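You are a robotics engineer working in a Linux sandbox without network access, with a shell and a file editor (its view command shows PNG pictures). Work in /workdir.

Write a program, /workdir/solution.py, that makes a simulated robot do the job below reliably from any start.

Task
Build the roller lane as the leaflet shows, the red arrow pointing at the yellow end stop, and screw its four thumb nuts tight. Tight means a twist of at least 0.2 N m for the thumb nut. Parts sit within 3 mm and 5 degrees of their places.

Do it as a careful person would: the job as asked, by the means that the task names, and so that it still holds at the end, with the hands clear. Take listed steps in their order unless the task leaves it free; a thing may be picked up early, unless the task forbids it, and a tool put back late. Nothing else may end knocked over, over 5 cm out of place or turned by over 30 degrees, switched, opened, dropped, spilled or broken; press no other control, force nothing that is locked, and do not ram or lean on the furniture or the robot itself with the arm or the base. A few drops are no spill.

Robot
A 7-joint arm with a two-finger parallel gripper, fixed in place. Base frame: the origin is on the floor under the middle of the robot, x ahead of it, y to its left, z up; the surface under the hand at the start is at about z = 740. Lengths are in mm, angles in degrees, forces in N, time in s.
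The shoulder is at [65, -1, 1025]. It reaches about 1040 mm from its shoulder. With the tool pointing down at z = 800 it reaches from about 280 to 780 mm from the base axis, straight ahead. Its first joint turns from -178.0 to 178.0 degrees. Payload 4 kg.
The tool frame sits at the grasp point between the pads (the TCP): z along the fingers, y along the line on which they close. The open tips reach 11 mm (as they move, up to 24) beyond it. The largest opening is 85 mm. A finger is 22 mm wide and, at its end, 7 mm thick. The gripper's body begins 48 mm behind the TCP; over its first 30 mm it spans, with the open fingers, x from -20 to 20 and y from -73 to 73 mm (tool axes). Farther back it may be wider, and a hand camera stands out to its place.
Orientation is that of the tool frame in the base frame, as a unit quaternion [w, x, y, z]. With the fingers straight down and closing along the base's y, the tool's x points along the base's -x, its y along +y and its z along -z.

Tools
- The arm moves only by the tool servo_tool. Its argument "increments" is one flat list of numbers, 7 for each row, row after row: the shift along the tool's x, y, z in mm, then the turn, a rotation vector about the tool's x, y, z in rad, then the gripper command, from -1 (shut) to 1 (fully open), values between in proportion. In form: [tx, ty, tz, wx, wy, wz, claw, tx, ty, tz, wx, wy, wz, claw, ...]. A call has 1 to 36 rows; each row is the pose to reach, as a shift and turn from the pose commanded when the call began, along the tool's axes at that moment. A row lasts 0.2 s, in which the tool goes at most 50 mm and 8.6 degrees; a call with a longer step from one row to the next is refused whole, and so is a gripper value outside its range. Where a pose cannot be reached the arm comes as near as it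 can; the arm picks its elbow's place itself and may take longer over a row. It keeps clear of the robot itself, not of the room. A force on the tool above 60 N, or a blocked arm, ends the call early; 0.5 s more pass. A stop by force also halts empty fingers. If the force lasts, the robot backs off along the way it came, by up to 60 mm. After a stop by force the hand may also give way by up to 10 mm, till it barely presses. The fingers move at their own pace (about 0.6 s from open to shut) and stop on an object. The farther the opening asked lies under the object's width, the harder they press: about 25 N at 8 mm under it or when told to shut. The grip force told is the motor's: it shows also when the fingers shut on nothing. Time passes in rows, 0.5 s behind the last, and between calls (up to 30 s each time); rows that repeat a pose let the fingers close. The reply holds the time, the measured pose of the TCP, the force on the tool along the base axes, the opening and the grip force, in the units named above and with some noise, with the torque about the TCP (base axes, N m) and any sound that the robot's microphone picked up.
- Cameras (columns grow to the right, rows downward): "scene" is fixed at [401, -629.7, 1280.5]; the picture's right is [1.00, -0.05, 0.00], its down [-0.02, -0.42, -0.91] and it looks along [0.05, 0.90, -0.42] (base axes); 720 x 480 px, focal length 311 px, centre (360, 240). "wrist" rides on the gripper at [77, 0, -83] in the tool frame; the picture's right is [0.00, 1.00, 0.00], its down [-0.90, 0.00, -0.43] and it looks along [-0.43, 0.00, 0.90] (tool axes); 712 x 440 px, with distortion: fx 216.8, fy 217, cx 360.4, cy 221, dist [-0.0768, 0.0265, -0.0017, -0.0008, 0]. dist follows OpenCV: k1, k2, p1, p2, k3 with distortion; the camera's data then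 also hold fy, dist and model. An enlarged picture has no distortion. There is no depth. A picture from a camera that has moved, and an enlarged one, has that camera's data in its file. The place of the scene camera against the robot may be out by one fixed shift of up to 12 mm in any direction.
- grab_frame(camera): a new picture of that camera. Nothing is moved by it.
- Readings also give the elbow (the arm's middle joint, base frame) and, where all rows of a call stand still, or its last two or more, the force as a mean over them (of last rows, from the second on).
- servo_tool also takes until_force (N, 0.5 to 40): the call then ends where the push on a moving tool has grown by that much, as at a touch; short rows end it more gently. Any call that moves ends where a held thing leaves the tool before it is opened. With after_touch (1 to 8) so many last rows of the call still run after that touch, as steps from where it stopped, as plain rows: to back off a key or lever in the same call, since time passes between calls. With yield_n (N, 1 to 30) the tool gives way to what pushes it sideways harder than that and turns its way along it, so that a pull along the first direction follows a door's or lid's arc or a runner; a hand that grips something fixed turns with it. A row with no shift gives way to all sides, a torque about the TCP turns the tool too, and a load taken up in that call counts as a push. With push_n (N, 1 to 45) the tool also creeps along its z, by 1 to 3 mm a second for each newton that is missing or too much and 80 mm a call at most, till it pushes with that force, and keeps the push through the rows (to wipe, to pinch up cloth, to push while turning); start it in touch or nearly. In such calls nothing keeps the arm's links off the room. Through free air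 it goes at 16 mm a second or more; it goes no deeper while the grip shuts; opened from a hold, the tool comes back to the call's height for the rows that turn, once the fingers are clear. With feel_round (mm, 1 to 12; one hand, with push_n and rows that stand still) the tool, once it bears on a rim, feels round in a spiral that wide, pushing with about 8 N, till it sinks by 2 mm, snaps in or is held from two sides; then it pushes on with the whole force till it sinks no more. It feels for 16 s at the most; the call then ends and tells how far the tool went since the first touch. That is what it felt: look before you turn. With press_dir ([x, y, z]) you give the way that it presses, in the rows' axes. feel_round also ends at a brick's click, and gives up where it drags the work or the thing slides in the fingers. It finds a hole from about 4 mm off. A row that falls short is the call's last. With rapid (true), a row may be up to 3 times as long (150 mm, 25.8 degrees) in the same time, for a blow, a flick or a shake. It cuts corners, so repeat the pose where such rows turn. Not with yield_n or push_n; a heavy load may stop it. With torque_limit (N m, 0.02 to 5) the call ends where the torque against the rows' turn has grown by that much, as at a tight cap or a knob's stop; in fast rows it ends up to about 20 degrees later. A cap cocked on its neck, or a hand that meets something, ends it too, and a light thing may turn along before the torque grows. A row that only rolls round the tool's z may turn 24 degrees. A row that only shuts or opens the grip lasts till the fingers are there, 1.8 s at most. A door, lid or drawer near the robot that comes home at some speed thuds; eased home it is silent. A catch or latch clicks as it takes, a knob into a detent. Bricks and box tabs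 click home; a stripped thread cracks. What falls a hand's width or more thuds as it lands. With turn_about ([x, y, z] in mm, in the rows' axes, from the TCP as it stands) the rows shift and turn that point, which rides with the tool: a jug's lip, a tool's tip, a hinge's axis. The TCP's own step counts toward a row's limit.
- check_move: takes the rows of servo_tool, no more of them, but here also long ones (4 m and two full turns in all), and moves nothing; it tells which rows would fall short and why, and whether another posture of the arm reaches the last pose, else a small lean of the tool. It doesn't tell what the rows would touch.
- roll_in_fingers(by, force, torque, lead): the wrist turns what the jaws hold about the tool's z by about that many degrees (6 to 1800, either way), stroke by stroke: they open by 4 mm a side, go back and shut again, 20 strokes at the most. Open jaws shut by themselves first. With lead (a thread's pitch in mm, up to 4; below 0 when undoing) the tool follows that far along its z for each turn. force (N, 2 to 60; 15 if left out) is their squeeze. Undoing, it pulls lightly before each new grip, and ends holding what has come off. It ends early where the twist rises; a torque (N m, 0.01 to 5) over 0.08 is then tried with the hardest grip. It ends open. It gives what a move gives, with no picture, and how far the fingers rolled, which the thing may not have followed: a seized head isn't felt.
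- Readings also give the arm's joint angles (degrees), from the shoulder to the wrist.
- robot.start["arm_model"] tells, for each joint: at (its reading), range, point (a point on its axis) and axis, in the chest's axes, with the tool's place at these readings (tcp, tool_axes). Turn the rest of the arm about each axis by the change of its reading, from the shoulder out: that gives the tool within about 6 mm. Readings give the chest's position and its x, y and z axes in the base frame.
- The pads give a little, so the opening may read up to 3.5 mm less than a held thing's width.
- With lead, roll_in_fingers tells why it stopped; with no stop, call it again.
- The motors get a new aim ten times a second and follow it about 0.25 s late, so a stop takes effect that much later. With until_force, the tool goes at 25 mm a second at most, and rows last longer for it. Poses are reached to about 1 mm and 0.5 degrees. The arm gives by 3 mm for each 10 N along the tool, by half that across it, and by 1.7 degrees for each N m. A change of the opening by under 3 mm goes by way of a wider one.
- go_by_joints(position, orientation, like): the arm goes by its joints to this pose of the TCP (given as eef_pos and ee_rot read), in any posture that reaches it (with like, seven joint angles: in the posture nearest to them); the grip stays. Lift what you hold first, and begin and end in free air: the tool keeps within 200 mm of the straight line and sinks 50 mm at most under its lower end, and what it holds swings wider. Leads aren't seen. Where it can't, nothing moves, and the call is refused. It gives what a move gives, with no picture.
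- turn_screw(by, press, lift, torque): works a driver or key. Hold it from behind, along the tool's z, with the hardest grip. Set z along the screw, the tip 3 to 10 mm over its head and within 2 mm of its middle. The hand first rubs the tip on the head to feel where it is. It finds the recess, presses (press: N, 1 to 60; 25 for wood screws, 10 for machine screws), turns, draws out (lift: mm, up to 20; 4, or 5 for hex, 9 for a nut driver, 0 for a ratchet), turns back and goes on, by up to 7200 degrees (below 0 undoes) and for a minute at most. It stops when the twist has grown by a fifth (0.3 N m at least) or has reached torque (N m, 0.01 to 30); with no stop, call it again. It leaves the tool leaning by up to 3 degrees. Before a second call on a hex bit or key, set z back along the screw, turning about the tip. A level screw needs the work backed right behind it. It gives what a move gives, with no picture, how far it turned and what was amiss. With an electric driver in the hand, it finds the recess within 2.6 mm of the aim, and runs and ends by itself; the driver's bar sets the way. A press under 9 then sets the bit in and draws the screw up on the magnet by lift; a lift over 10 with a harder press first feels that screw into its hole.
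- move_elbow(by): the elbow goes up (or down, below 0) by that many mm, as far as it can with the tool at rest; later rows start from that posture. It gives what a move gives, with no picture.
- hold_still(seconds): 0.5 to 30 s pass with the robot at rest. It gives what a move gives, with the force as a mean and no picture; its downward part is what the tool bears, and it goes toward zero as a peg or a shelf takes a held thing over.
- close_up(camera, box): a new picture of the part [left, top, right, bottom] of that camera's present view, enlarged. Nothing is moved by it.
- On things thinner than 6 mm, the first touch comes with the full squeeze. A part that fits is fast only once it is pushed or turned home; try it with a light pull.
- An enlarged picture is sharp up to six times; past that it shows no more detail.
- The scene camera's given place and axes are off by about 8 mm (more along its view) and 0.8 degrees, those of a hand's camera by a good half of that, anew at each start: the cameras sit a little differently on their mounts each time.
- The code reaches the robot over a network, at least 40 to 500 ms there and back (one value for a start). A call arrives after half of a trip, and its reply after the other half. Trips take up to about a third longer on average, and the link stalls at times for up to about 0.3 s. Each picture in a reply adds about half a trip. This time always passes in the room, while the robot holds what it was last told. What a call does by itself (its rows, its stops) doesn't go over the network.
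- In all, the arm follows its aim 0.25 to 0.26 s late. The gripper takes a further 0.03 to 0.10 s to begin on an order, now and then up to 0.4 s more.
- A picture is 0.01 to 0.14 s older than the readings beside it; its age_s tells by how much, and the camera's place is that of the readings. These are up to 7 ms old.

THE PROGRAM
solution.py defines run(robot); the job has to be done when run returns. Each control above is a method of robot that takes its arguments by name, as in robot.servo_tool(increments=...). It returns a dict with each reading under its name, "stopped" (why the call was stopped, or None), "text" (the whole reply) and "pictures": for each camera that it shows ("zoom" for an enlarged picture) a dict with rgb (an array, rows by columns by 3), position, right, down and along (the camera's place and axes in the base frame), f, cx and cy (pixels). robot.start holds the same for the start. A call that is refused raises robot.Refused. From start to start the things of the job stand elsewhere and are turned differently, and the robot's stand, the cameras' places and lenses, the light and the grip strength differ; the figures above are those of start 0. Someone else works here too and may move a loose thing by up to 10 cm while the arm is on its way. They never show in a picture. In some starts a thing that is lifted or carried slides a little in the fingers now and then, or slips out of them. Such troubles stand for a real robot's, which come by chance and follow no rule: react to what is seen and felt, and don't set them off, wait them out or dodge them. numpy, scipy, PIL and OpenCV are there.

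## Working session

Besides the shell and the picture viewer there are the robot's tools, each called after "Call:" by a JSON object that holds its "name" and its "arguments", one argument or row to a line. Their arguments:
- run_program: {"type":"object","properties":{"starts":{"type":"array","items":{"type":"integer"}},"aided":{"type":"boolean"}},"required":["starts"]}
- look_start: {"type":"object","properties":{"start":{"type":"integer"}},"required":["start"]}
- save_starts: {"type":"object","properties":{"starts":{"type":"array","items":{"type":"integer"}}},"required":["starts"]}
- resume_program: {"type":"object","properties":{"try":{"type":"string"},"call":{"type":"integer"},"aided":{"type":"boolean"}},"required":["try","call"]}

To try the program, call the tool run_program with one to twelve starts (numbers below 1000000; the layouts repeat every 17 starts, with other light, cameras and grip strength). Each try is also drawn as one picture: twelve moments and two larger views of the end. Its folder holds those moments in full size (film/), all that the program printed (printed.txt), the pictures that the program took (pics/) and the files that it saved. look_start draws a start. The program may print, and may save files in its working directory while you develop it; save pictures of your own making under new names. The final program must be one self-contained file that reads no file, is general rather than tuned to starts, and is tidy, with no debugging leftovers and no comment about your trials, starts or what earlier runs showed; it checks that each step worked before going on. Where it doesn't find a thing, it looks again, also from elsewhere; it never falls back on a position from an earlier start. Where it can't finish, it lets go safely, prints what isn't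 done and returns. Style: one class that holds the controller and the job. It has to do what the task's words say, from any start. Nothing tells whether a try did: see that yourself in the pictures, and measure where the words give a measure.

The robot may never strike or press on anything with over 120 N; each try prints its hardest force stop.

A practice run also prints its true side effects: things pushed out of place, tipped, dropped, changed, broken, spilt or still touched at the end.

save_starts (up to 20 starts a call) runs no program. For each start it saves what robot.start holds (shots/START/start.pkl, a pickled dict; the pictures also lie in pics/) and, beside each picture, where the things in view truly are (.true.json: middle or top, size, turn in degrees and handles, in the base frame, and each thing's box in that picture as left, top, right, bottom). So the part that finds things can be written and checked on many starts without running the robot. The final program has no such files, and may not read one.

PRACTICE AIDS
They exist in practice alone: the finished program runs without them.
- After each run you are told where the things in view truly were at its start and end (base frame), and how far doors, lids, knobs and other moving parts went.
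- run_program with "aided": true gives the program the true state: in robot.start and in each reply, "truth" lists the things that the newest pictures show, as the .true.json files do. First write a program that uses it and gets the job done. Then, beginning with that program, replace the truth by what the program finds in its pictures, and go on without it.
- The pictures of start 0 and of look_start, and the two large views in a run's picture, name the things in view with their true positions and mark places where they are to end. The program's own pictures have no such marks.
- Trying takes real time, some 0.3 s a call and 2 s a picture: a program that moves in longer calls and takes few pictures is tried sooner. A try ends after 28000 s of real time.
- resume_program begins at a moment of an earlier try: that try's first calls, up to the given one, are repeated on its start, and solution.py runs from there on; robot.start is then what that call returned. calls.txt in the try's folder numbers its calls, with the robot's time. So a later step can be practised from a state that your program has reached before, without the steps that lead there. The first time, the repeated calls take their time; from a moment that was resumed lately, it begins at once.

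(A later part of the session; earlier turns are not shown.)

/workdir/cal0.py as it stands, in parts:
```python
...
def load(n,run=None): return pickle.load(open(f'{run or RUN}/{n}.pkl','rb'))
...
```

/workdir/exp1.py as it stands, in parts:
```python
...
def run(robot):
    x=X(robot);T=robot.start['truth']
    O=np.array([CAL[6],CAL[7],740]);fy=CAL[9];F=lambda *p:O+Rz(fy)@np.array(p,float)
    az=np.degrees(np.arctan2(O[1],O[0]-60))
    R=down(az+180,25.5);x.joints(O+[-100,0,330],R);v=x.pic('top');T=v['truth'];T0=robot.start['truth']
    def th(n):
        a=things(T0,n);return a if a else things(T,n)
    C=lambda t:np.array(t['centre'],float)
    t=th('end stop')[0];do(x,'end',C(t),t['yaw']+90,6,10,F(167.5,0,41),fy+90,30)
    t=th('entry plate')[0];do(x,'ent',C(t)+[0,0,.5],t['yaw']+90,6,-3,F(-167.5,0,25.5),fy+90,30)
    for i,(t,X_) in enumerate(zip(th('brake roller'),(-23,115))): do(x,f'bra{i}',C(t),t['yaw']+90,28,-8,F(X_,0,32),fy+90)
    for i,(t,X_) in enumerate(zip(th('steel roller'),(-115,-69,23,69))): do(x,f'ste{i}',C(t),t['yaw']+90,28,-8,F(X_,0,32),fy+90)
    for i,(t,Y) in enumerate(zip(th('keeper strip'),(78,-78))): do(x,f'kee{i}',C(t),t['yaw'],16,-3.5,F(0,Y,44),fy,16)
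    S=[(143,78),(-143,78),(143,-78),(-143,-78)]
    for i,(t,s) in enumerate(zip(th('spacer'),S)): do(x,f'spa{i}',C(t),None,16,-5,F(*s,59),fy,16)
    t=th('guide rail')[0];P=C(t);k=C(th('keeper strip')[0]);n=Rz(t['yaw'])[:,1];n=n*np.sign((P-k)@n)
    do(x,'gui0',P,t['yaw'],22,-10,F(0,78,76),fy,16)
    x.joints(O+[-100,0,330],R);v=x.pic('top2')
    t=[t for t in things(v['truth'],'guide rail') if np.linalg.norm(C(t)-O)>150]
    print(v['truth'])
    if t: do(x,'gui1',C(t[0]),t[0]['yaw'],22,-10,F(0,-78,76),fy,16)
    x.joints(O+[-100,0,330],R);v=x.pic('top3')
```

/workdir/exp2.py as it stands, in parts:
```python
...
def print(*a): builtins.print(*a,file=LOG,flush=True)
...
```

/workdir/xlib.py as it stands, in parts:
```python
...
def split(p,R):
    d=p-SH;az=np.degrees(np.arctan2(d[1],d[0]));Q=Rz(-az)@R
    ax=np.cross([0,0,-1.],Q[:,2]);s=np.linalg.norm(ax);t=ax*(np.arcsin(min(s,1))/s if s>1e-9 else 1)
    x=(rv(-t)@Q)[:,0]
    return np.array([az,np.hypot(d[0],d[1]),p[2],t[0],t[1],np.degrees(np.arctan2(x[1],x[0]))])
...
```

View /workdir/pics/a.png

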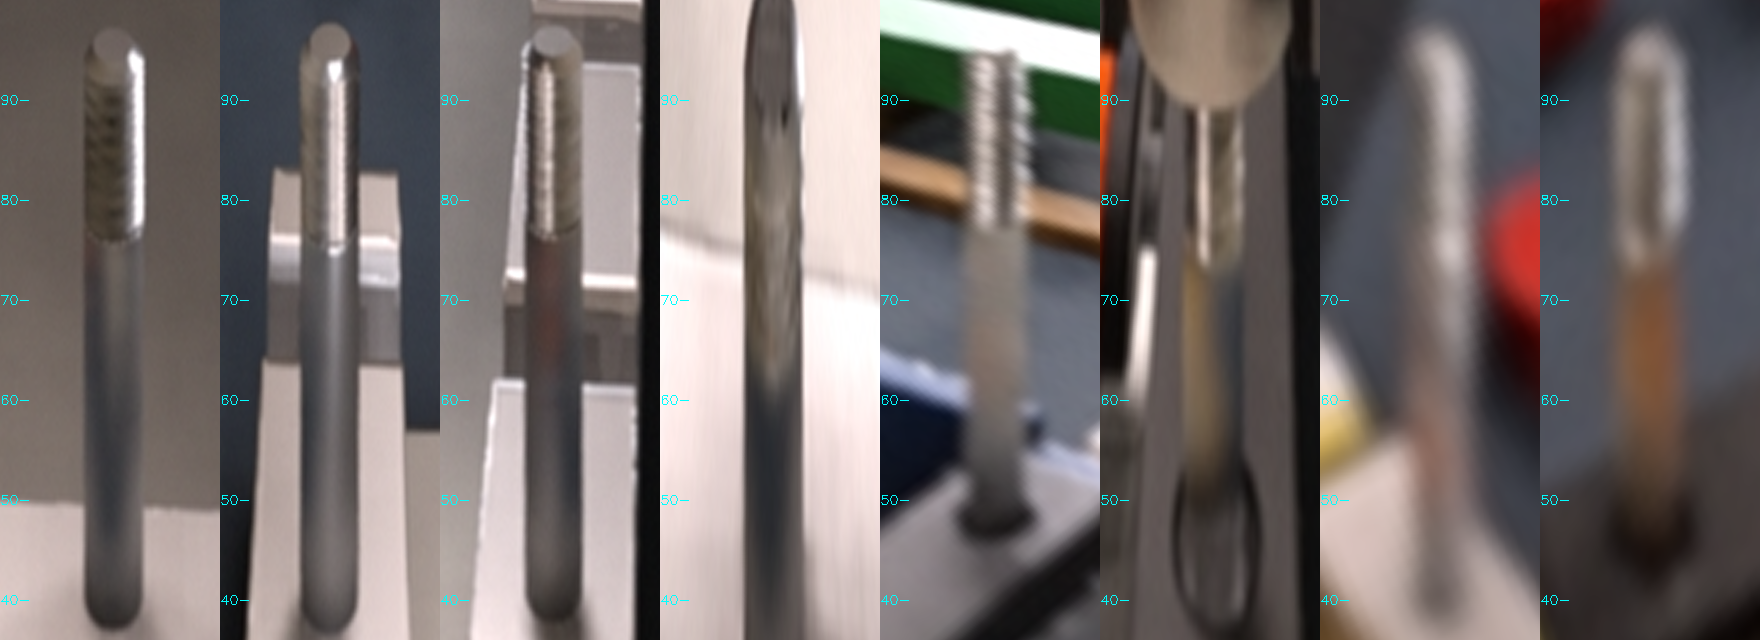

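```bash
cd /workdir
cat > vis.py <<'E'
"""Builds the roller lane. Lengths are in mm, angles in degrees, poses are 4 x 4 matrices."""
from itertools import product
from types import SimpleNamespace as Record

import cv2
import numpy as np
from scipy.optimize import least_squares
from scipy.spatial.transform import Rotation

inv, norm = np.linalg.inv, np.linalg.norm


# ------------------------------------------------------------------ poses and solids

def pose(x=0.0, y=0.0, z=0.0, about_x=0.0, about_y=0.0, about_z=0.0):
    """A shift and a rotation vector as a pose; arrays give a stack of poses."""
    v = np.stack(np.broadcast_arrays(x, y, z, about_x, about_y, about_z), -1).astype(float)
    T = np.tile(np.eye(4), v.shape[:-1] + (1, 1))
    T[..., :3, :3] = Rotation.from_rotvec(np.radians(v[..., 3:])).as_matrix()
    T[..., :3, 3] = v[..., :3]
    return T


def unpose(T):
    return np.r_[T[:3, 3], np.degrees(Rotation.from_matrix(T[:3, :3]).as_rotvec())]


def carry(T, points):
    return points @ np.swapaxes(T[..., :3, :3], -1, -2) + T[..., None, :3, 3]


def heading(v):
    return np.degrees(np.arctan2(v[1], v[0]))


def grid(*axes):
    return np.stack(np.meshgrid(*axes, indexing='ij'), -1).reshape(-1, len(axes)).astype(float)


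def span(half, step):
    count = int(np.ceil(half / step))
    return np.linspace(-half, half, 2 * count + 1)


def circle(radius, z, count=12):
    a = np.arange(count) * 2 * np.pi / count
    return np.c_[radius * np.cos(a), radius * np.sin(a), np.full(count, z)]


def ramp(x, low, high):
    return np.clip((x - low) / (high - low), 0, 1)


def solid(x, y, z, axis=None):
    """A box, or the cylinder along that axis inside it; a lone number is a half width."""
    ends = np.array([(-r, r) if np.isscalar(r) else sorted(r) for r in (x, y, z)], float)
    return ends.mean(1), np.diff(ends)[:, 0] / 2, axis


def distance(solids, points):
    """How far the points are from the nearest solid; below 0 inside."""
    nearest = np.full(points.shape[:-1], np.inf)
    for middle, half, axis in solids:
        q = np.abs(points - middle)
        if axis is None:
            q = q - half
        else:
            radial = np.hypot(q[..., axis - 1], q[..., axis - 2]) - half[axis - 1]
            q = np.stack([radial, q[..., axis] - half[axis]], -1)
        nearest = np.minimum(nearest, norm(np.maximum(q, 0), axis=-1) + np.minimum(q.max(-1), 0))
    return nearest


def stroke(a, b, step):
    """Points and tangents along a straight edge."""
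    count = max(2, int(norm(b - a) / step))
    along = (np.arange(count)[:, None] + 0.5) / count
    return np.c_[a + along * (b - a), np.tile((b - a) / norm(b - a), (count, 1))]


def ring(middle, radius, axis, step):
    """Points and tangents along a round edge."""
    out = np.roll(circle(1, 0, max(16, int(6.3 * radius / step))), axis + 1, 1)
    return np.c_[middle + radius * out, np.cross(np.eye(3)[axis], out)]


def outline(model, eye, step):
    """The model's edges and contours for an eye at that place in the model's own frame."""
    edges = [ring(np.array(middle, float), radius, 2, step) for middle, radius in model.holes]
    edges += [stroke(a, b, step) for a, b in zip(model.drawing, np.roll(model.drawing, 1, 0))]
    for i, (middle, half, axis) in enumerate(model.solids):
        if axis is None:
            corners = middle + half * grid(*[(-1, 1)] * 3)
            own = [stroke(corners[k], corners[k + bit], step)
                   for bit in (1, 2, 4) for k in range(8) if not k & bit]
        else:
            along, radius = np.eye(3)[axis], half[axis - 1]
            ends = [middle + side * half[axis] * along for side in (-1, 1)]
            out = (eye - middle) * (1 - along)
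            lean = min(radius / max(norm(out), 1e-6), 1)
            own = [ring(end, radius, axis, step) for end in ends]
            for side in (-1, 1) if lean < 1 else ():
                rim = lean * (lean * out + side * np.sqrt(1 - lean ** 2) * np.cross(along, out))
                own.append(stroke(ends[0] + rim, ends[1] + rim, step))
        own = np.vstack(own)
        others = model.solids[:i] + model.solids[i + 1:]
        edges.append(own[distance(others, own[:, :3]) > 0.05])
    return np.vstack(edges)


# ------------------------------------------------------------------ the things

def model(solids, colour=None, inside=None, around=(), holes=(), drawing=(), step=4.0, **more):
    """Shape and look of a thing: points that show its colour, and groups of points that don't."""
    return Record(solids=solids, colour=colour, inside=inside, around=around, holes=holes,
                  drawing=np.array(drawing, float), step=step, **more)


def bar(length, width, z, gap):
    """Probe points on and around a slender thing."""
    along = np.linspace(-1, 1, 13) * (length - 3)
    around = [grid(along[1::2], [side * (width + gap)], [z]) for side in (-1, 1)]
    around.append(grid([-length - gap, length + gap], [-0.6 * width, 0.6 * width], [z]))
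    return dict(inside=grid(along, [-0.4 * width, 0.4 * width], [z]), around=around)


def plate(height, colour, pads):
    solids = [solid(66, 3, (0, height)), solid(66, 11, (0, 4)), solid(85, 3, (25, 35))]
    solids += [solid((29 * side, 53 * side), 6, (50, 66)) for side in pads]
    inside = np.vstack([grid(span(62, 21), [0], [3, 20, height - 1]), grid([-81, 81], [0], [28, 32]),
                        grid([-60, 0, 60], [-8, 8], [3])])
    around = [grid([-92, 92], [0], [30]), grid([-76, 76], [0], [3])]
    return model(solids, colour, inside, around, rests=[0], radius=85, width=6, tips=height - 22)


def roller(colour):
    solids = [solid(64, 14, 14, 0), solid(67.5, 12, 12, 0), solid(85, 4, 4, 0)]
    return model(solids, colour, **bar(64, 14, 0, 5), step=3, rests=[20, 14], radius=85, width=28, tips=-8)


def strip(width, height, colour, tips):
    holes = [((x, 0, height), 4.5) for x in (-143, 143)]
    probes = bar(155, width / 2, height / 2, 7)
    probes['inside'] = probes['inside'] * (0.88, 1, 1)
    probes['inside'] = np.vstack([probes['inside'], grid([-152, 152], [-4, 4], [height / 2])])
    return model([solid(155, width / 2, (0, height))], colour, **probes, holes=holes,
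                 rests=[12, 0], radius=155, width=width, tips=tips)


def sleeve(radius, height, colour, tips):
    inside = np.vstack([circle(radius / 2 + 1.8, height - 0.5), circle(radius - 3, 3, 4)])
    around = [circle(radius + 8, height / 2), circle(0.7, height, 3)]
    return model([solid(radius, radius, (0, height), 2)], colour, inside, around,
                 holes=[((0, 0, height), 4.0)], step=1.5, rests=[0], radius=0, width=2 * radius, tips=tips)


PARTS = {
    'end stop': plate(70, 'yellow', (-1, 1)),
    'entry plate': plate(39, 'blue', ()),
    'brake roller': roller('orange'),
    'steel roller': roller('steel'),
    'keeper strip': strip(16, 8, 'dark', 1.0),
    'spacer': sleeve(8, 22, 'white', 6),
    'guide rail': strip(22, 12, 'green', 2),
    'thumb nut': sleeve(13.5, 16, 'red', 3),
}

STUDS = [(x, y) for y in (78, -78) for x in (-143, 143)]
TEETH = [(-183.5, -173.4), (-161.6, -121.8), (121.8, 161.6), (173.4, 183.5)]
TEETH += [(x - 16.2, x + 16.2) for x in (-92, -46, 0, 46, 92)]
ARROW_SHAPE = [(x, y, 5.5) for x, y in
               ((-25, -5.4), (-25, 5.4), (6, 5.4), (6, 15), (25, 0), (6, -15), (6, -5.4))]
ARROW = model([], 'red', np.r_[grid([-22, -12, -2, 8, 15], [-3, 3], [5.5]), grid([9], [-9, 9], [5.5])],
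              [grid([-20, -10, 0], [-10, 10], [5.5]), grid([-29, 20, 29], [-11, 11], [5.5])],
              drawing=ARROW_SHAPE, step=1.5, rests=[0], radius=25)
FRAME = model([solid(183.5, 86, (0, 5))]
              + [solid(183.5, (70 * side, 86 * side), (0, 28)) for side in (-1, 1)]
              + [solid(tooth, (70 * side, 86 * side), (28, 40)) for tooth in TEETH for side in (-1, 1)]
              + [solid((x - 3, x + 3), (y - 3, y + 3), (40, 94), 2) for x, y in STUDS],
              drawing=ARROW_SHAPE, step=5)


def reach(opening):
    """How far the fingertips stand beyond the TCP."""
    return np.sqrt(57.15 ** 2 - (opening / 2 - 4.9) ** 2) - 32


def hand(opening):
    """The gripper and its camera in the tool frame."""
    gap, tip = opening / 2, reach(opening)
    solids = [solid(22, 45, (-80, -48)), solid(46, 46, (-320, -75), 2), solid((30, 100), 46, (-125, -88))]
    for side in (-1, 1):
        solids += [solid(11, (side * gap, side * (gap + 7)), (tip - 40, tip)),
                   solid(11, (side * gap, side * (gap + 14)), (tip - 45, tip - 14)),
                   solid(19, (side * gap, side * (gap + 30)), (tip - 60, tip - 38)),
                   solid(19, (side * gap, side * (52 + gap / 2)), (-80, tip - 52))]
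    return model(solids)


# ------------------------------------------------------------------ pictures

def project(view, points):
    c = carry(inv(view.pose).astype(np.float32), np.asarray(points, np.float32))
    depth = np.maximum(c[..., 2], 1)
    x, y = c[..., 0] / depth, c[..., 1] / depth
    if any(view.dist):
        k1, k2, p1, p2, k3 = view.dist
        r2 = np.minimum(x * x + y * y, 9)
        gain = 1 + r2 * (k1 + r2 * (k2 + r2 * k3))
        x, y = (x * gain + 2 * p1 * x * y + p2 * (r2 + 2 * x * x),
                y * gain + 2 * p2 * x * y + p1 * (r2 + 2 * y * y))
    return np.stack([view.fx * x + view.cx, view.fy * y + view.cy], -1)


def lookup(image, pixels):
    """The image's values at these pixels, 0 outside it."""
    flat = pixels.reshape(-1, 2).astype(np.float32)
    padded = np.pad(flat, ((0, -len(flat) % 1024), (0, 0))).reshape(-1, 1024, 2)
    values = cv2.remap(image, padded, None, cv2.INTER_LINEAR)
    return values.reshape((-1,) + image.shape[2:])[:len(flat)].reshape(pixels.shape[:-1] + image.shape[2:])


def mat_colour(views):
    """The commonest bluish colour, which is that of the bench mat, as a logarithm."""
    logs = np.vstack([cv2.blur(view.log, (5, 5)).reshape(-1, 3)[::7] for view in views])
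    a, b = logs[:, 0] - logs[:, 1], logs[:, 2] - logs[:, 1]
    likely = (logs[:, 1] > 3.6) & (logs[:, 1] < 5.2) & (b - a > 0.05)
    counts, a_edges, b_edges = np.histogram2d(a[likely], b[likely], 40, [[-0.8, 0.4], [-0.4, 0.8]])
    i, j = np.unravel_index(cv2.GaussianBlur(counts, (0, 0), 1).argmax(), counts.shape)
    near = likely & (abs(a - a_edges[i] - 0.015) < 0.05) & (abs(b - b_edges[j] - 0.015) < 0.05)
    return np.median(logs[near], 0)


def colour_map(view, colour):
    """How well each pixel fits the colour, from 0 to 1; the mat gives the white balance."""
    if colour not in view.maps:
        r, light, b = cv2.split(cv2.GaussianBlur(view.log, (0, 0), 0.7) - view.mat)
        a, b = r - light - 0.13, b - light + 0.14
        vivid, hue, cold = np.hypot(a, b), np.degrees(np.arctan2(b, a)), (b - a) / np.sqrt(2)

        def tint(middle, half, least):
            return ramp(abs((hue - middle + 180) % 360 - 180), half + 8, half) * ramp(vivid, 0.7 * least, least)

        def grey(least, most):
            return (ramp(cold, 0.14, 0.07) * ramp(vivid, 0.32, 0.2)
                    * ramp(light, least - 0.25, least) * ramp(light, most + 0.25, most))

        view.maps[colour] = {
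            'red': lambda: tint(-2, 18, 0.45),
            'orange': lambda: tint(-48, 14, 1.0),
            'yellow': lambda: tint(-80, 10, 0.8),
            'green': lambda: tint(-150, 25, 0.35),
            'blue': lambda: tint(128, 25, 0.42),
            'mat': lambda: tint(133, 30, 0.11) * ramp(vivid, 0.42, 0.3),
            'steel': lambda: grey(-0.6, 3),
            'dark': lambda: grey(-1.1, 0.3),
            'white': lambda: grey(0.45, 3),
        }[colour]().astype(np.float32)
    return view.maps[colour]


def colour_score(view, thing, poses):
    """How much of the thing's colour lies on it and not around it, for each pose."""
    image = colour_map(view, thing.colour)

    def share(points):
        return lookup(image, project(view, carry(poses.astype(np.float32), points.astype(np.float32)))).mean(-1)

    around = np.array([share(points) for points in thing.around])
    return share(thing.inside) - (around.max(0) + around.mean(0)) / 2


def edge_strength(view, pixels, normals, blur):
    """The contrast across edges with these normals, from 0 to 1."""
    blur = 2 ** max(0, round(2 * np.log2(blur)) / 2)
    if blur not in view.maps:
        smooth = cv2.GaussianBlur(view.log, (0, 0), blur) * np.float32(2.5 * blur / 8)
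        gx, gy = cv2.Sobel(smooth, -1, 1, 0), cv2.Sobel(smooth, -1, 0, 1)
        view.maps[blur] = np.dstack([(gx * gx).mean(2), (gx * gy).mean(2), (gy * gy).mean(2)])
    xx, xy, yy = np.moveaxis(lookup(view.maps[blur], pixels), -1, 0)
    nx, ny = normals[..., 0], normals[..., 1]
    across = np.clip(nx * nx * xx + 2 * nx * ny * xy + ny * ny * yy, 0, xx + yy)
    contrast = np.maximum(np.sqrt(across) - np.sqrt(xx + yy - across), 0)
    return contrast / (contrast + 0.15)


def seen_edges(view, thing, at, hiding=()):
    """Points of the thing's edges that the picture shows, and their normals in it."""
    eye = (inv(at) @ view.pose)[:3, 3]
    edges = outline(thing, eye, thing.step)
    pixels = project(view, carry(at, edges[:, :3]))
    along = project(view, carry(at, edges[:, :3] + edges[:, 3:])) - pixels
    length = norm(along, axis=1)
    keep = (pixels > 4).all(1) & (pixels < view.size - 5).all(1) & (length > 0.2 * np.median(length))
    points, normals = edges[keep, :3], along[keep, ::-1] * (1, -1) / length[keep, None]
    rays = points[:, None] + np.geomspace(0.004, 0.9, 48)[:, None] * (eye - points)[:, None]
    for other, where in [(thing, at), *view.hiding, *hiding]:
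        free = distance(other.solids, carry(inv(where) @ at, rays)).min(1, initial=np.inf) > -0.15
        points, normals, rays = points[free], normals[free], rays[free]
    return points, normals


def fit_edges(view, thing, at, slack, pivot=None, search=None, hiding=()):
    """Moves the thing till its edges lie on those of the picture.

    slack: how far it may be off along and about the pivot's axes (0 holds it).
    search: offsets to try first. Returns the pose and the mean contrast on its edges.
    """
    pivot = at if pivot is None else pivot
    lever, slack = inv(pivot) @ at, np.array(slack, float)
    free = np.flatnonzero(slack)
    scale = view.fx / norm((inv(view.pose) @ at)[:3, 3])
    points, normals = seen_edges(view, thing, at, hiding)
    offset = np.zeros(6)
    if search is not None and len(points) > 12:
        few = slice(None, None, len(points) // 250 + 1)
        pixels = project(view, carry(pivot @ pose(*search.T) @ lever, points[few]))
        score = edge_strength(view, pixels, normals[few], 0.8 * scale).mean(1)
        offset = search[np.argmax(score - 0.004 * norm(search[:, free] / slack[free], axis=1))].copy()
        points, normals = seen_edges(view, thing, pivot @ pose(*offset) @ lever, hiding)
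    if len(points) <= 12:
        return at, 0.0
    nudges = np.vstack([np.zeros(6), 0.2 * np.eye(6)[free]])
    taps = np.linspace(-2.5, 2.5, 17)
    for width in np.geomspace(1.3, 0.35, 24):
        pixels = project(view, carry(pivot @ pose(*(offset + nudges).T) @ lever, points))
        slope = ((pixels[1:] - pixels[0]) * normals).sum(-1).T / 0.2 / scale
        steps = taps * max(width, 1 / scale)
        probes = pixels[0][:, None] + steps[:, None] * scale * normals[:, None]
        weight = edge_strength(view, probes, normals[:, None], 0.2 * scale) ** 4 * np.exp(-taps ** 2 / 2)
        miss = weight @ steps / (weight.sum(1) + 1e-9)
        trust = np.sqrt(weight.max(1))
        prior = 0.5 / slack[free] ** 2
        offset[free] += np.linalg.solve((slope.T * trust) @ slope + np.diag(prior),
                                        slope.T @ (trust * miss) - prior * offset[free])
    at = pivot @ pose(*offset) @ lever
    return at, float(edge_strength(view, project(view, carry(at, points)), normals, 0.45 * scale).mean())


def candidates(view, thing, table, near=None, within=0.0, most=8):
    """Poses on the bench at which the picture shows the thing's colour and shape, with scores."""
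    step = 4 if thing.radius > 30 else 2.5
    if near is None:
        near, within = view.pose[:3, 3], 650
    z = table + thing.rests[0]
    spots = grid(span(within, step), span(within, step), [0]) + (near[0], near[1], z)
    core = thing.inside[np.argsort(norm(thing.inside[:, :2], axis=1))[:4]]
    spots = spots[lookup(colour_map(view, thing.colour), project(view, spots[:, None] + core)).mean(1) > 0.3]
    if thing.colour in ('steel', 'dark', 'white') and len(spots):
        beside = spots[:, None] + np.r_[circle(thing.width + 2, 0, 10), circle(thing.radius + 25, 0, 10)]
        spots = spots[lookup(colour_map(view, 'mat'), project(view, beside)).mean(1) > 0.15]
    if not len(spots):
        return []
    turn = np.clip(np.degrees(14 / max(thing.radius, 1)), 4, 15)
    turns = np.arange(0, 360 if thing is ARROW else 180, turn) if thing.radius else np.zeros(1)
    scores = np.array([colour_score(view, thing, pose(*spots.T, 0, 0, angle)) for angle in turns])
    best, angles = scores.max(0), turns[scores.argmax(0)]
    found = []
    while len(found) < most and best.max() > 0.2:
        k = best.argmax()
        at = pose(*spots[k], 0, 0, angles[k])
        closer = at @ pose(*grid(span(step, step / 3), span(step, step / 3), [0], [0], [0],
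                                 span(turn * bool(thing.radius), turn / 4)).T)
        score = colour_score(view, thing, closer)
        top = score > score.max() - 0.02
        at = at @ pose(*np.mean([unpose(inv(at) @ T) for T in closer[top]], 0))
        found.append((float(score.max()), at))
        best[covers(thing, at, spots)] = 0
    return found


def covers(thing, at, points):
    """Whether another such thing at these points would overlap the one at that pose."""
    q = carry(inv(at), points)
    return np.hypot(np.maximum(abs(q[..., 0]) - 1.5 * thing.radius, 0), q[..., 1]) < 16
E
cat > vt.py <<'E'
from vis import *
import pickle,time,sys,glob
np.set_printoptions(precision=2,suppress=True,linewidth=200)
S=[17,20,22,23,25,28,31,33]
def toolpose(p,q):
    T=np.eye(4);T[:3,3]=p;T[:3,:3]=Rotation.from_quat(np.roll(q,-1)).as_matrix();return T
def mk(v,corr=np.eye(4),bias=np.zeros(3),mat=None):
    T=np.eye(4);T[:3,:3]=Rotation.from_matrix(np.c_[v['right'],v['down'],v['along']]).as_matrix();T[:3,3]=v['position']-bias
    rgb=v['rgb'];tool=toolpose(v['tcp'],v['rot']) if 'tcp' in v else None
    return Record(rgb=rgb,log=np.log(rgb.astype(np.float32)+8),raw=T,pose=T@corr,fx=float(v['f']),fy=float(v.get('fy',v['f'])),cx=float(v['cx']),cy=float(v['cy']),dist=[float(d) for d in v.get('dist',[0]*5)],size=np.array(rgb.shape[1::-1]),maps={},mat=mat,tool=tool,hiding=[(hand(v['width']),tool)] if tool is not None else [],truth=v.get('truth'),width=v.get('width'))
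def ld(run,n,**k): return mk(pickle.load(open(f'{run}/{n}.pkl','rb')),**k)
def th(v,name):
    t=v.truth;t=t['things'] if isinstance(t,dict) else t
    return [x for x in t if x['name']==name]
def draw(v,thing,at,im=None,col=(0,255,255),hiding=()):
    im=v.rgb.copy() if im is None else im
    p,n=seen_edges(v,thing,at,hiding)
    for u in project(v,carry(at,p)): cv2.circle(im,(int(round(u[0]*16)),int(round(u[1]*16))),12,col,-1,cv2.LINE_AA,4)
    return im
def save(ims,cols,name='pics/a.png',scale=1):
    h=max(i.shape[0] for i in ims);w=max(i.shape[1] for i in ims)
    ims=[np.pad(i,((0,h-i.shape[0]),(0,w-i.shape[1]),(0,0))) for i in ims];ims+=[ims[0]*0]*(-len(ims)%cols)
    m=np.vstack([np.hstack(ims[i:i+cols]) for i in range(0,len(ims),cols)])
    if scale!=1:m=cv2.resize(m,None,fx=scale,fy=scale,interpolation=cv2.INTER_AREA)
    cv2.imwrite(name,m[...,::-1])
E
cat > t1.py <<'E'
from vt import *
ims=[]
COL={'red':(255,0,0),'orange':(255,128,0),'yellow':(255,255,0),'green':(0,255,0),'blue':(0,0,255),'mat':(0,70,90),'dark':(160,0,160),'white':(255,255,255)}
for s,n in ((17,'so2'),(20,'so1'),(22,'so3'),(23,'sf2'),(25,'so3'),(28,'sn2'),(31,'so1'),(33,'so3')):
    run=f'runs/006_start{s}';V=[ld(run,f'sf{k}') for k in range(5)];mat=mat_colour(V)
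    v=ld(run,n,mat=mat);im=sum(colour_map(v,c)[...,None]*np.array(k) for c,k in COL.items())
    ims+=[v.rgb,np.clip(im,0,255).astype(np.uint8)]
save(ims,4,scale=.7)
E
python t1.py
```

```text
(no output)
```

View /workdir/pics/a.png

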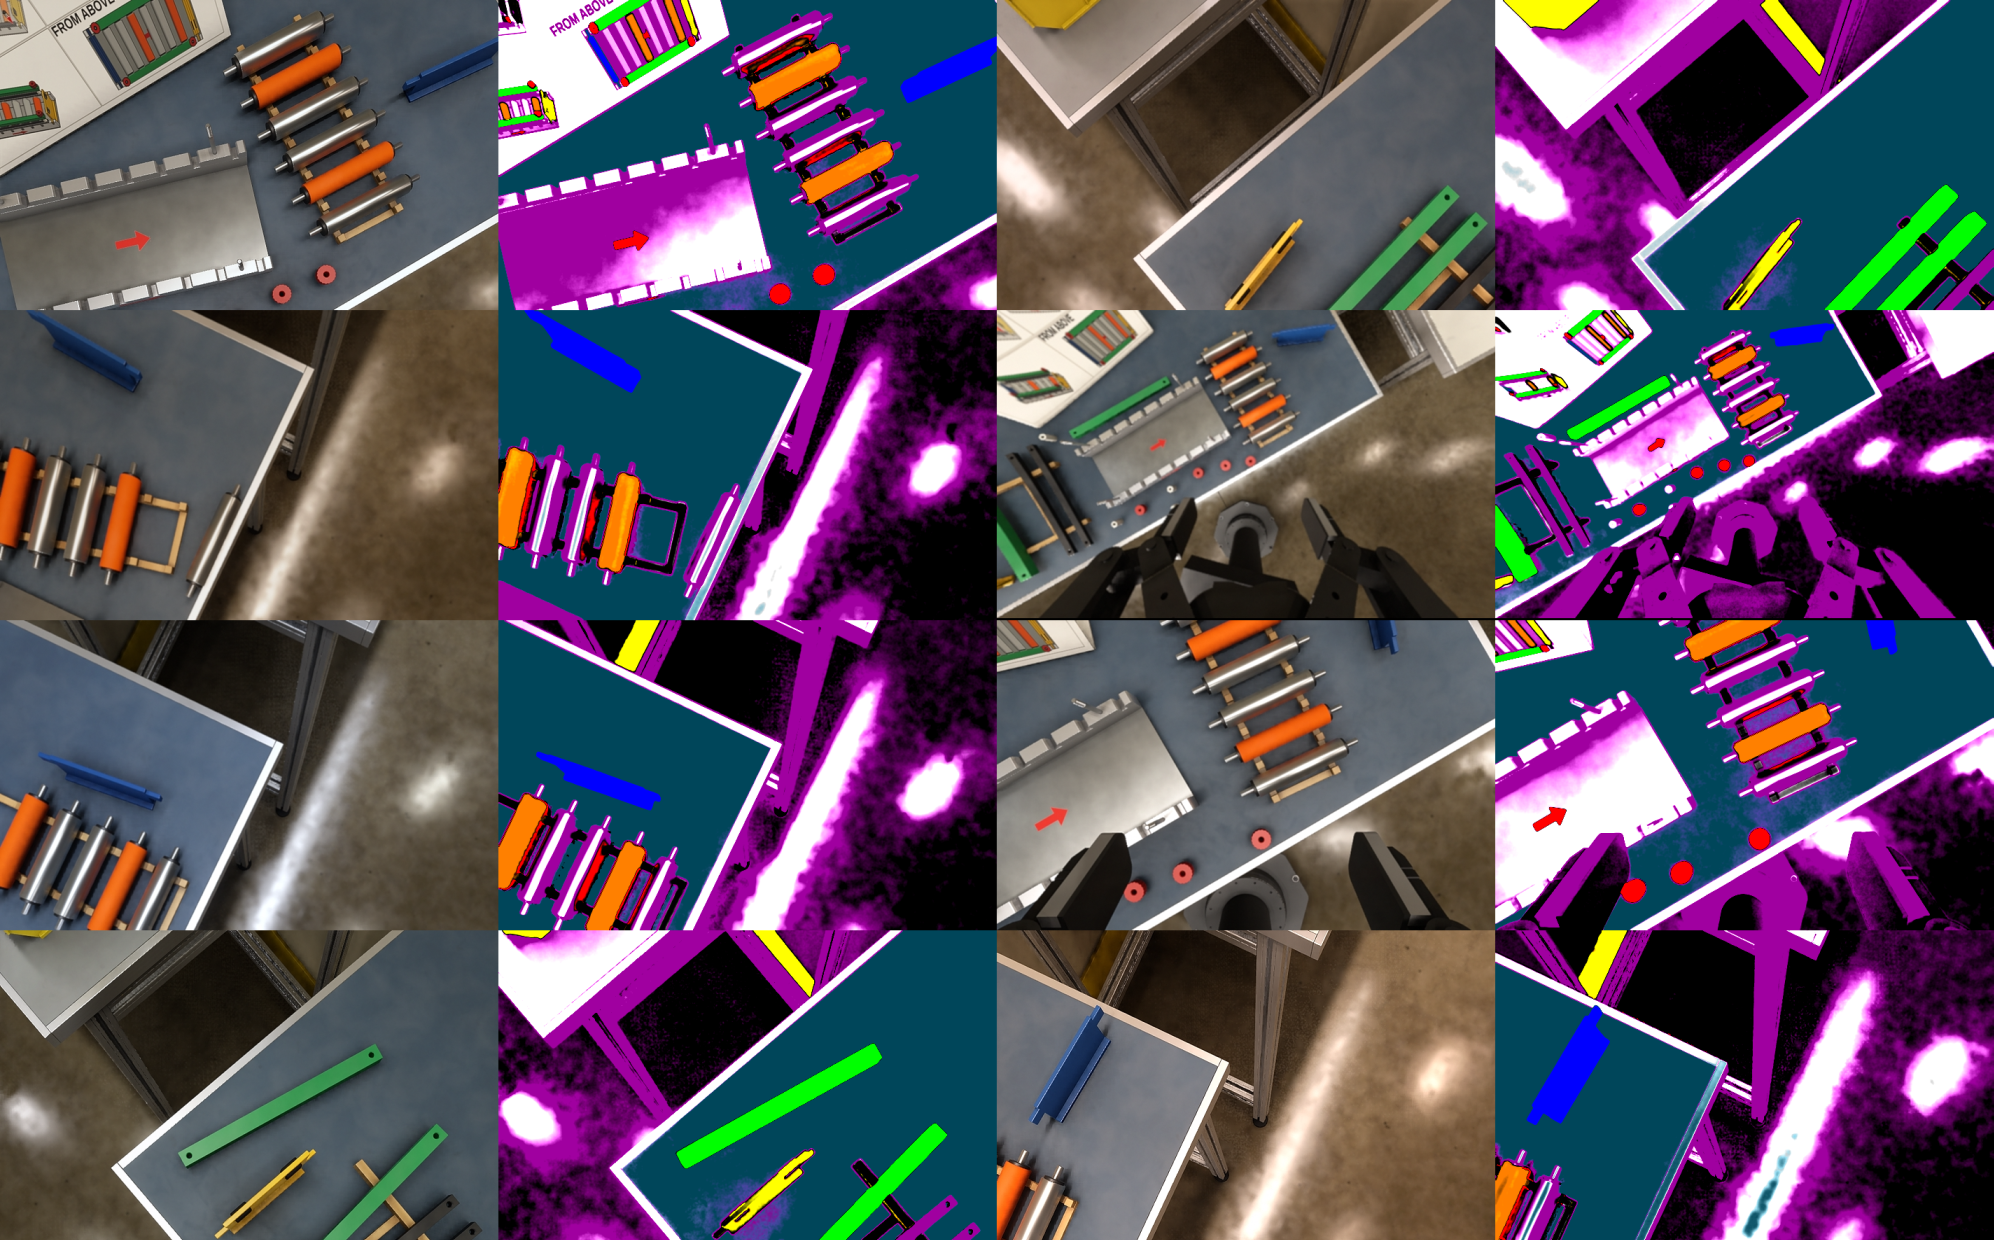

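```bash
cd /workdir && cat > t2.py <<'E'
from vt import *
import json
def truthpose(t):
    n=t['name'];c=np.array(t['centre'],float);yaw=t['yaw']+(90 if t['size'][1]>100 and n!='lane frame' else 0)
    return c,yaw
NUM={'end stop':1,'entry plate':1,'brake roller':2,'steel roller':4,'keeper strip':2,'spacer':4,'guide rail':2,'thumb nut':4,'arrow':1}
def survey(V,name,thing):
    out=[]
    for v in V:
        for c,at in candidates(v,thing,740):
            best=None
            for z in thing.rests:
                a=at.copy();e=v.pose[:3,3];a[:3,3]=e+(at[:3,3]-e)*(740+z-e[2])/(at[2,3]-e[2])
                a,q=fit_edges(v,thing,a,[4,4,0,0,0,3*bool(thing.radius)])
                if best is None or q>best[0]:best=q,a
            out.append((c,best[0],best[1],v.name))
    out.sort(key=lambda o:-o[0]*o[1]);keep=[]
    for o in out:
        if not any(covers(thing,k[2],o[2][None,:3,3])[0] for k in keep):keep.append(o)
    return keep
if __name__=='__main__':
  for s in map(int,sys.argv[2:]):
    run=f'runs/006_start{s}';V=[]
    for n in [f'{p}{k}' for p in('sf','sn','so') for k in range(5)]:
        v=ld(run,n);v.name=n;V.append(v)
    mat=mat_colour(V[:5])
    for v in V:v.mat=mat
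    for name,thing in {**PARTS,'arrow':ARROW}.items():
        if sys.argv[1]!='all' and name[:3] not in sys.argv[1]:continue
        t0=time.time();K=survey(V,name,thing);T=[truthpose(t) for v in V for t in th(v,name if name!='arrow' else 'lane frame')]
        txt=[]
        for i,(c,q,a,n) in enumerate(K[:NUM[name]+2]):
            d=min([norm(p[:2]-a[:2,3]) for p,y in T] or [99])
            txt.append(('| ' if i==NUM[name] else '')+f'{c:.2f}/{q:.2f}'+(f'({d:.0f})' if d<30 else f'[{a[0,3]:.0f},{a[1,3]:.0f}]' if name!='thumb nut' or i>3 else ''))
        print(s,name[:3],f'{time.time()-t0:.0f}s',*txt,flush=True)
E
export OMP_NUM_THREADS=1; (python t2.py all 17 > /tmp/o1 2>&1 &  python t2.py all 22 > /tmp/o2 2>&1; wait); cat /tmp/o1 /tmp/o2
```

```text
17 end 2s 1.00/0.68(3) | 0.70/0.39(26) 0.42/0.58[872,344]
17 ent 2s 0.90/0.68(7) | 0.64/0.33(14) 0.39/0.31[755,389]
17 bra 2s 0.96/0.66(4) 0.91/0.59(0) | 0.35/0.38[853,362] 0.33/0.31[813,402]
17 ste 8s 0.81/0.70(7) 1.00/0.53(0) 0.96/0.51(1) 0.98/0.45(1) | 0.90/0.43[253,504] 0.75/0.50[268,463]
17 kee 9s 0.87/0.75(4) 0.95/0.64(7) | 0.69/0.48[687,-215] 0.49/0.51[665,-164]
17 spa 3s 0.92/0.76(3) 0.88/0.74(2) 0.78/0.73(4) 0.64/0.57(2) | 0.68/0.40[396,409] 0.48/0.46[119,399]
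17 gui 4s 1.00/0.76(3) 1.00/0.71(4) | 0.38/0.39(18) 0.33/0.38[768,349]
17 thu 2s 0.43/0.73 0.38/0.72(1) 0.25/0.73(0) 0.25/0.73 | 0.53/0.24[535,302] 0.40/0.29[869,125]
17 arr 2s 1.00/0.65(3) | 0.79/0.46[721,86] 0.69/0.47[840,179]
22 end 2s 0.92/0.65(7) | 0.66/0.43(25) 0.53/0.33[891,-331]
22 ent 1s 0.94/0.60(4) | 0.67/0.32(17) 0.37/0.31[670,448]
22 bra 3s 0.95/0.59(3) 0.94/0.56(5) | 0.34/0.30[751,406] 0.36/0.20[694,116]
22 ste 8s 0.94/0.50(8) 0.81/0.57(5) 0.90/0.50[263,414] 0.83/0.53[280,486] | 0.69/0.57[270,395] 0.77/0.49[318,84]
22 kee 9s 0.99/0.56(4) 0.90/0.61(2) | 0.62/0.47[879,-218] 0.56/0.47[161,835]
22 spa 3s 0.94/0.74(1) 0.90/0.72(4) 0.94/0.61(4) 0.83/0.67(1) | 0.68/0.29[633,205] 0.47/0.40[559,-104]
22 gui 4s 1.00/0.69[195,554] 1.00/0.67(6) | 0.31/0.41[659,413] 0.26/0.36[219,535]
22 thu 2s 0.76/0.69 0.40/0.55 0.31/0.67 0.25/0.71 | 0.43/0.34[451,257] 0.47/0.29[474,248]
22 arr 2s 1.00/0.70(2) | 0.79/0.47[791,124] 0.81/0.39[688,14]
```

```bash
cd /workdir && cat > t3.py <<'E'
from vt import *
from t2 import truthpose
def calib(run,wf=.3,verbose=False):
    A=[ld(run,f'cal{k}') for k in range(6) if glob.glob(f'{run}/cal{k}.pkl')];Fv=[ld(run,f'fr{k}') for k in range(6) if glob.glob(f'{run}/fr{k}.pkl')]
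    SV=[ld(run,f'sf{k}') for k in range(5)];mat=mat_colour(SV)
    for v in A+Fv:v.mat=mat
    M=np.vstack([np.c_[v.tool[:3,:3],np.eye(3)] for v in A+SV]);y=np.concatenate([v.raw[:3,3]-v.tool[:3,3] for v in A+SV])
    sol=np.linalg.lstsq(M,y,rcond=None)[0];bias=sol[3:]
    if verbose:print('cam',sol[:3],'bias',bias,'res',np.abs(M@sol-y).max().round(2))
    for v in A+Fv:v.raw[:3,3]-=bias;v.pose=v.raw.copy()
    t=th(A[0],'lane frame')[0];frame=pose(*t['centre'][:2],740,0,0,t['yaw']+1.5);corr=np.eye(4)
    for it in range(3):
        obs=[];qs=[]
        for v,w in zip(A,Fv):
            at=frame if it else candidates(v,ARROW,740,frame[:3,3],15,1)[0][1]
            at,q=fit_edges(v,ARROW,at,[3,3,0,0,0,3]);P=np.array([[-20,0,5.5],[20,0,5.5]]);obs.append((v,P,project(v,carry(at,P)),1));qs.append(q)
            if it:
                at,q=fit_edges(w,FRAME,frame,[3,3,0,0,0,1],search=grid([0],[0],[0],[0],[0],span(1,.2)));P=np.array([[-140,0,40],[140,0,40.]]);obs.append((w,P,project(w,carry(at,P)),wf));qs.append(q)
        f0=frame
        def res(x):
            c=pose(*x[:6]);f=f0@pose(*x[6:9],0,0,x[9]);out=[]
            for v,P,uv,w in obs:
                v.pose=v.raw@c;out.append(((project(v,carry(f,P))-uv)*norm(v.pose[:3,3]-f[:3,3])/v.fx*w).ravel())
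            return np.concatenate(out+[x[:6]*[.01,.01,.01,.05,.05,.05]])
        r=least_squares(res,np.r_[unpose(corr),0,0,0,0],diff_step=None,jac=lambda x:np.array([(res(x+d)-res(x-d))/.2 for d in np.eye(10)*.1]).T);res(r.x)
        corr=pose(*r.x[:6]);frame=f0@pose(*r.x[6:9],0,0,r.x[9])
        for v in A+Fv:v.pose=v.raw@corr
        if verbose and it:print(' ',unpose(corr),unpose(frame)[[0,1,2,5]]-[*t['centre'][:2],740,t['yaw']],'rms',np.sqrt((r.fun[:-6].reshape(-1,2,4)**2).mean((0,2)))/[1,wf],'q',np.array(qs[1::2]))
    return corr,bias,mat,frame,Fv
if __name__=='__main__':
    ims=[];C={}
    for s in S:
        print(s);corr,bias,mat,frame,Fv=calib(f'runs/006_start{s}',verbose=True);C[s]=(corr,bias,mat,frame)
        if s in(17,22,25):ims+=[draw(Fv[k],FRAME,frame) for k in(0,2)]
    pickle.dump(C,open('cal8.pkl','wb'));save(ims,2,scale=1.3)
E
time python t3.py
```

```text
17
cam [ 76.94  -0.17 -83.09] bias [-0.27 -0.84  1.15] res 0.36
  [-4.05  3.32 -3.64  0.33  0.74  0.84] [-0.93 -0.38  3.76 -0.79] rms [0.21 1.36] q [0.3  0.33 0.38 0.31 0.39 0.27]
  [-5.79  2.58 -3.42  0.18  1.13  1.06] [-0.9  -0.39  3.67 -0.9 ] rms [0.28 1.6 ] q [0.3  0.37 0.36 0.29 0.39 0.28]
20
cam [ 76.79  -0.08 -83.09] bias [ 0.39 -0.58  0.96] res 0.83
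  [-0.95  1.68 -0.74 -0.24  0.2   0.52] [ 0.32  0.79  2.17 -0.72] rms [0.15 0.63] q [0.48 0.41 0.52 0.42 0.46 0.48]
  [-2.4   1.66 -0.43 -0.25  0.51  0.72] [ 0.34  0.81  2.43 -0.87] rms [0.2  0.95] q [0.48 0.41 0.48 0.4  0.43 0.43]
22
cam [ 76.88  -0.03 -83.05] bias [0.16 0.78 0.87] res 0.51
  [-8.85  1.52 -1.86 -0.38  1.34  0.81] [-0.37  0.04  3.92 -0.88] rms [0.29 1.97] q [0.34 0.3  0.34 0.32 0.35 0.25]
  [-7.64 -1.51 -1.34 -0.99  1.1   0.61] [-0.32  0.45  3.62 -0.83] rms [0.32 2.43] q [0.36 0.34 0.3  0.31 0.34 0.27]
23
cam [ 76.78  -0.08 -82.94] bias [-0.72 -0.39  1.3 ] res 0.65
  [-1.28 -4.51 -1.61 -0.03  0.34 -0.03] [ 0.35  0.12 -0.1  -0.61] rms [0.13 0.22] q [0.56 0.59 0.59 0.56 0.59 0.56]
  [-1.15 -4.62 -1.54 -0.05  0.32 -0.05] [ 0.35  0.12 -0.07 -0.6 ] rms [0.13 0.23] q [0.57 0.6  0.59 0.56 0.59 0.56]
25
cam [ 76.67   0.02 -82.67] bias [ 0.09 -0.69  1.35] res 0.6
  [ 0.78  1.08 -0.17 -0.06 -0.13 -0.44] [-0.    0.22  0.77 -0.04] rms [0.13 0.89] q [0.51 0.52 0.57 0.45 0.59 0.51]
  [ 1.05  0.22  0.11 -0.23 -0.19 -0.48] [ 0.02  0.27  0.68 -0.01] rms [0.15 1.17] q [0.49 0.51 0.56 0.44 0.59 0.5 ]
28
cam [ 76.87   0.06 -82.83] bias [0.11 0.81 1.29] res 0.39
  [ 4.16 -4.16  5.31 -0.52  0.22  0.19] [ 0.72 -0.21 -5.35 -0.62] rms [0.19 1.46] q [0.3  0.28 0.37 0.26 0.35 0.34]
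  [ 3.86 -5.14  5.43 -0.71  0.3   0.23] [ 0.75 -0.19 -5.66 -0.67] rms [0.21 1.46] q [0.28 0.28 0.37 0.27 0.37 0.34]
31
cam [ 76.9   -0.16 -82.99] bias [0.04 0.71 1.15] res 0.48
  [ 0.26 -2.92 -0.13  0.26  0.01 -0.01] [-0.22 -0.06 -1.61  0.19] rms [0.11 0.51] q [0.53 0.52 0.58 0.48 0.58 0.52]
  [ 1.24 -2.67 -0.32  0.31 -0.2  -0.14] [-0.23 -0.04 -1.66  0.33] rms [0.15 0.59] q [0.52 0.52 0.59 0.46 0.57 0.5 ]
33
cam [ 76.76  -0.05 -82.95] bias [0.34 0.53 0.9 ] res 0.64
  [2.29 4.97 3.69 0.23 0.36 0.11] [-0.38 -0.18 -1.8  -0.43] rms [0.14 1.09] q [0.46 0.44 0.52 0.44 0.57 0.47]
  [2.46 6.56 3.27 0.55 0.32 0.09] [-0.43 -0.27 -1.62 -0.41] rms [0.19 1.59] q [0.46 0.45 0.54 0.43 0.57 0.46]
real	0m27.968s
user	0m27.198s
sys	0m0.336s
```

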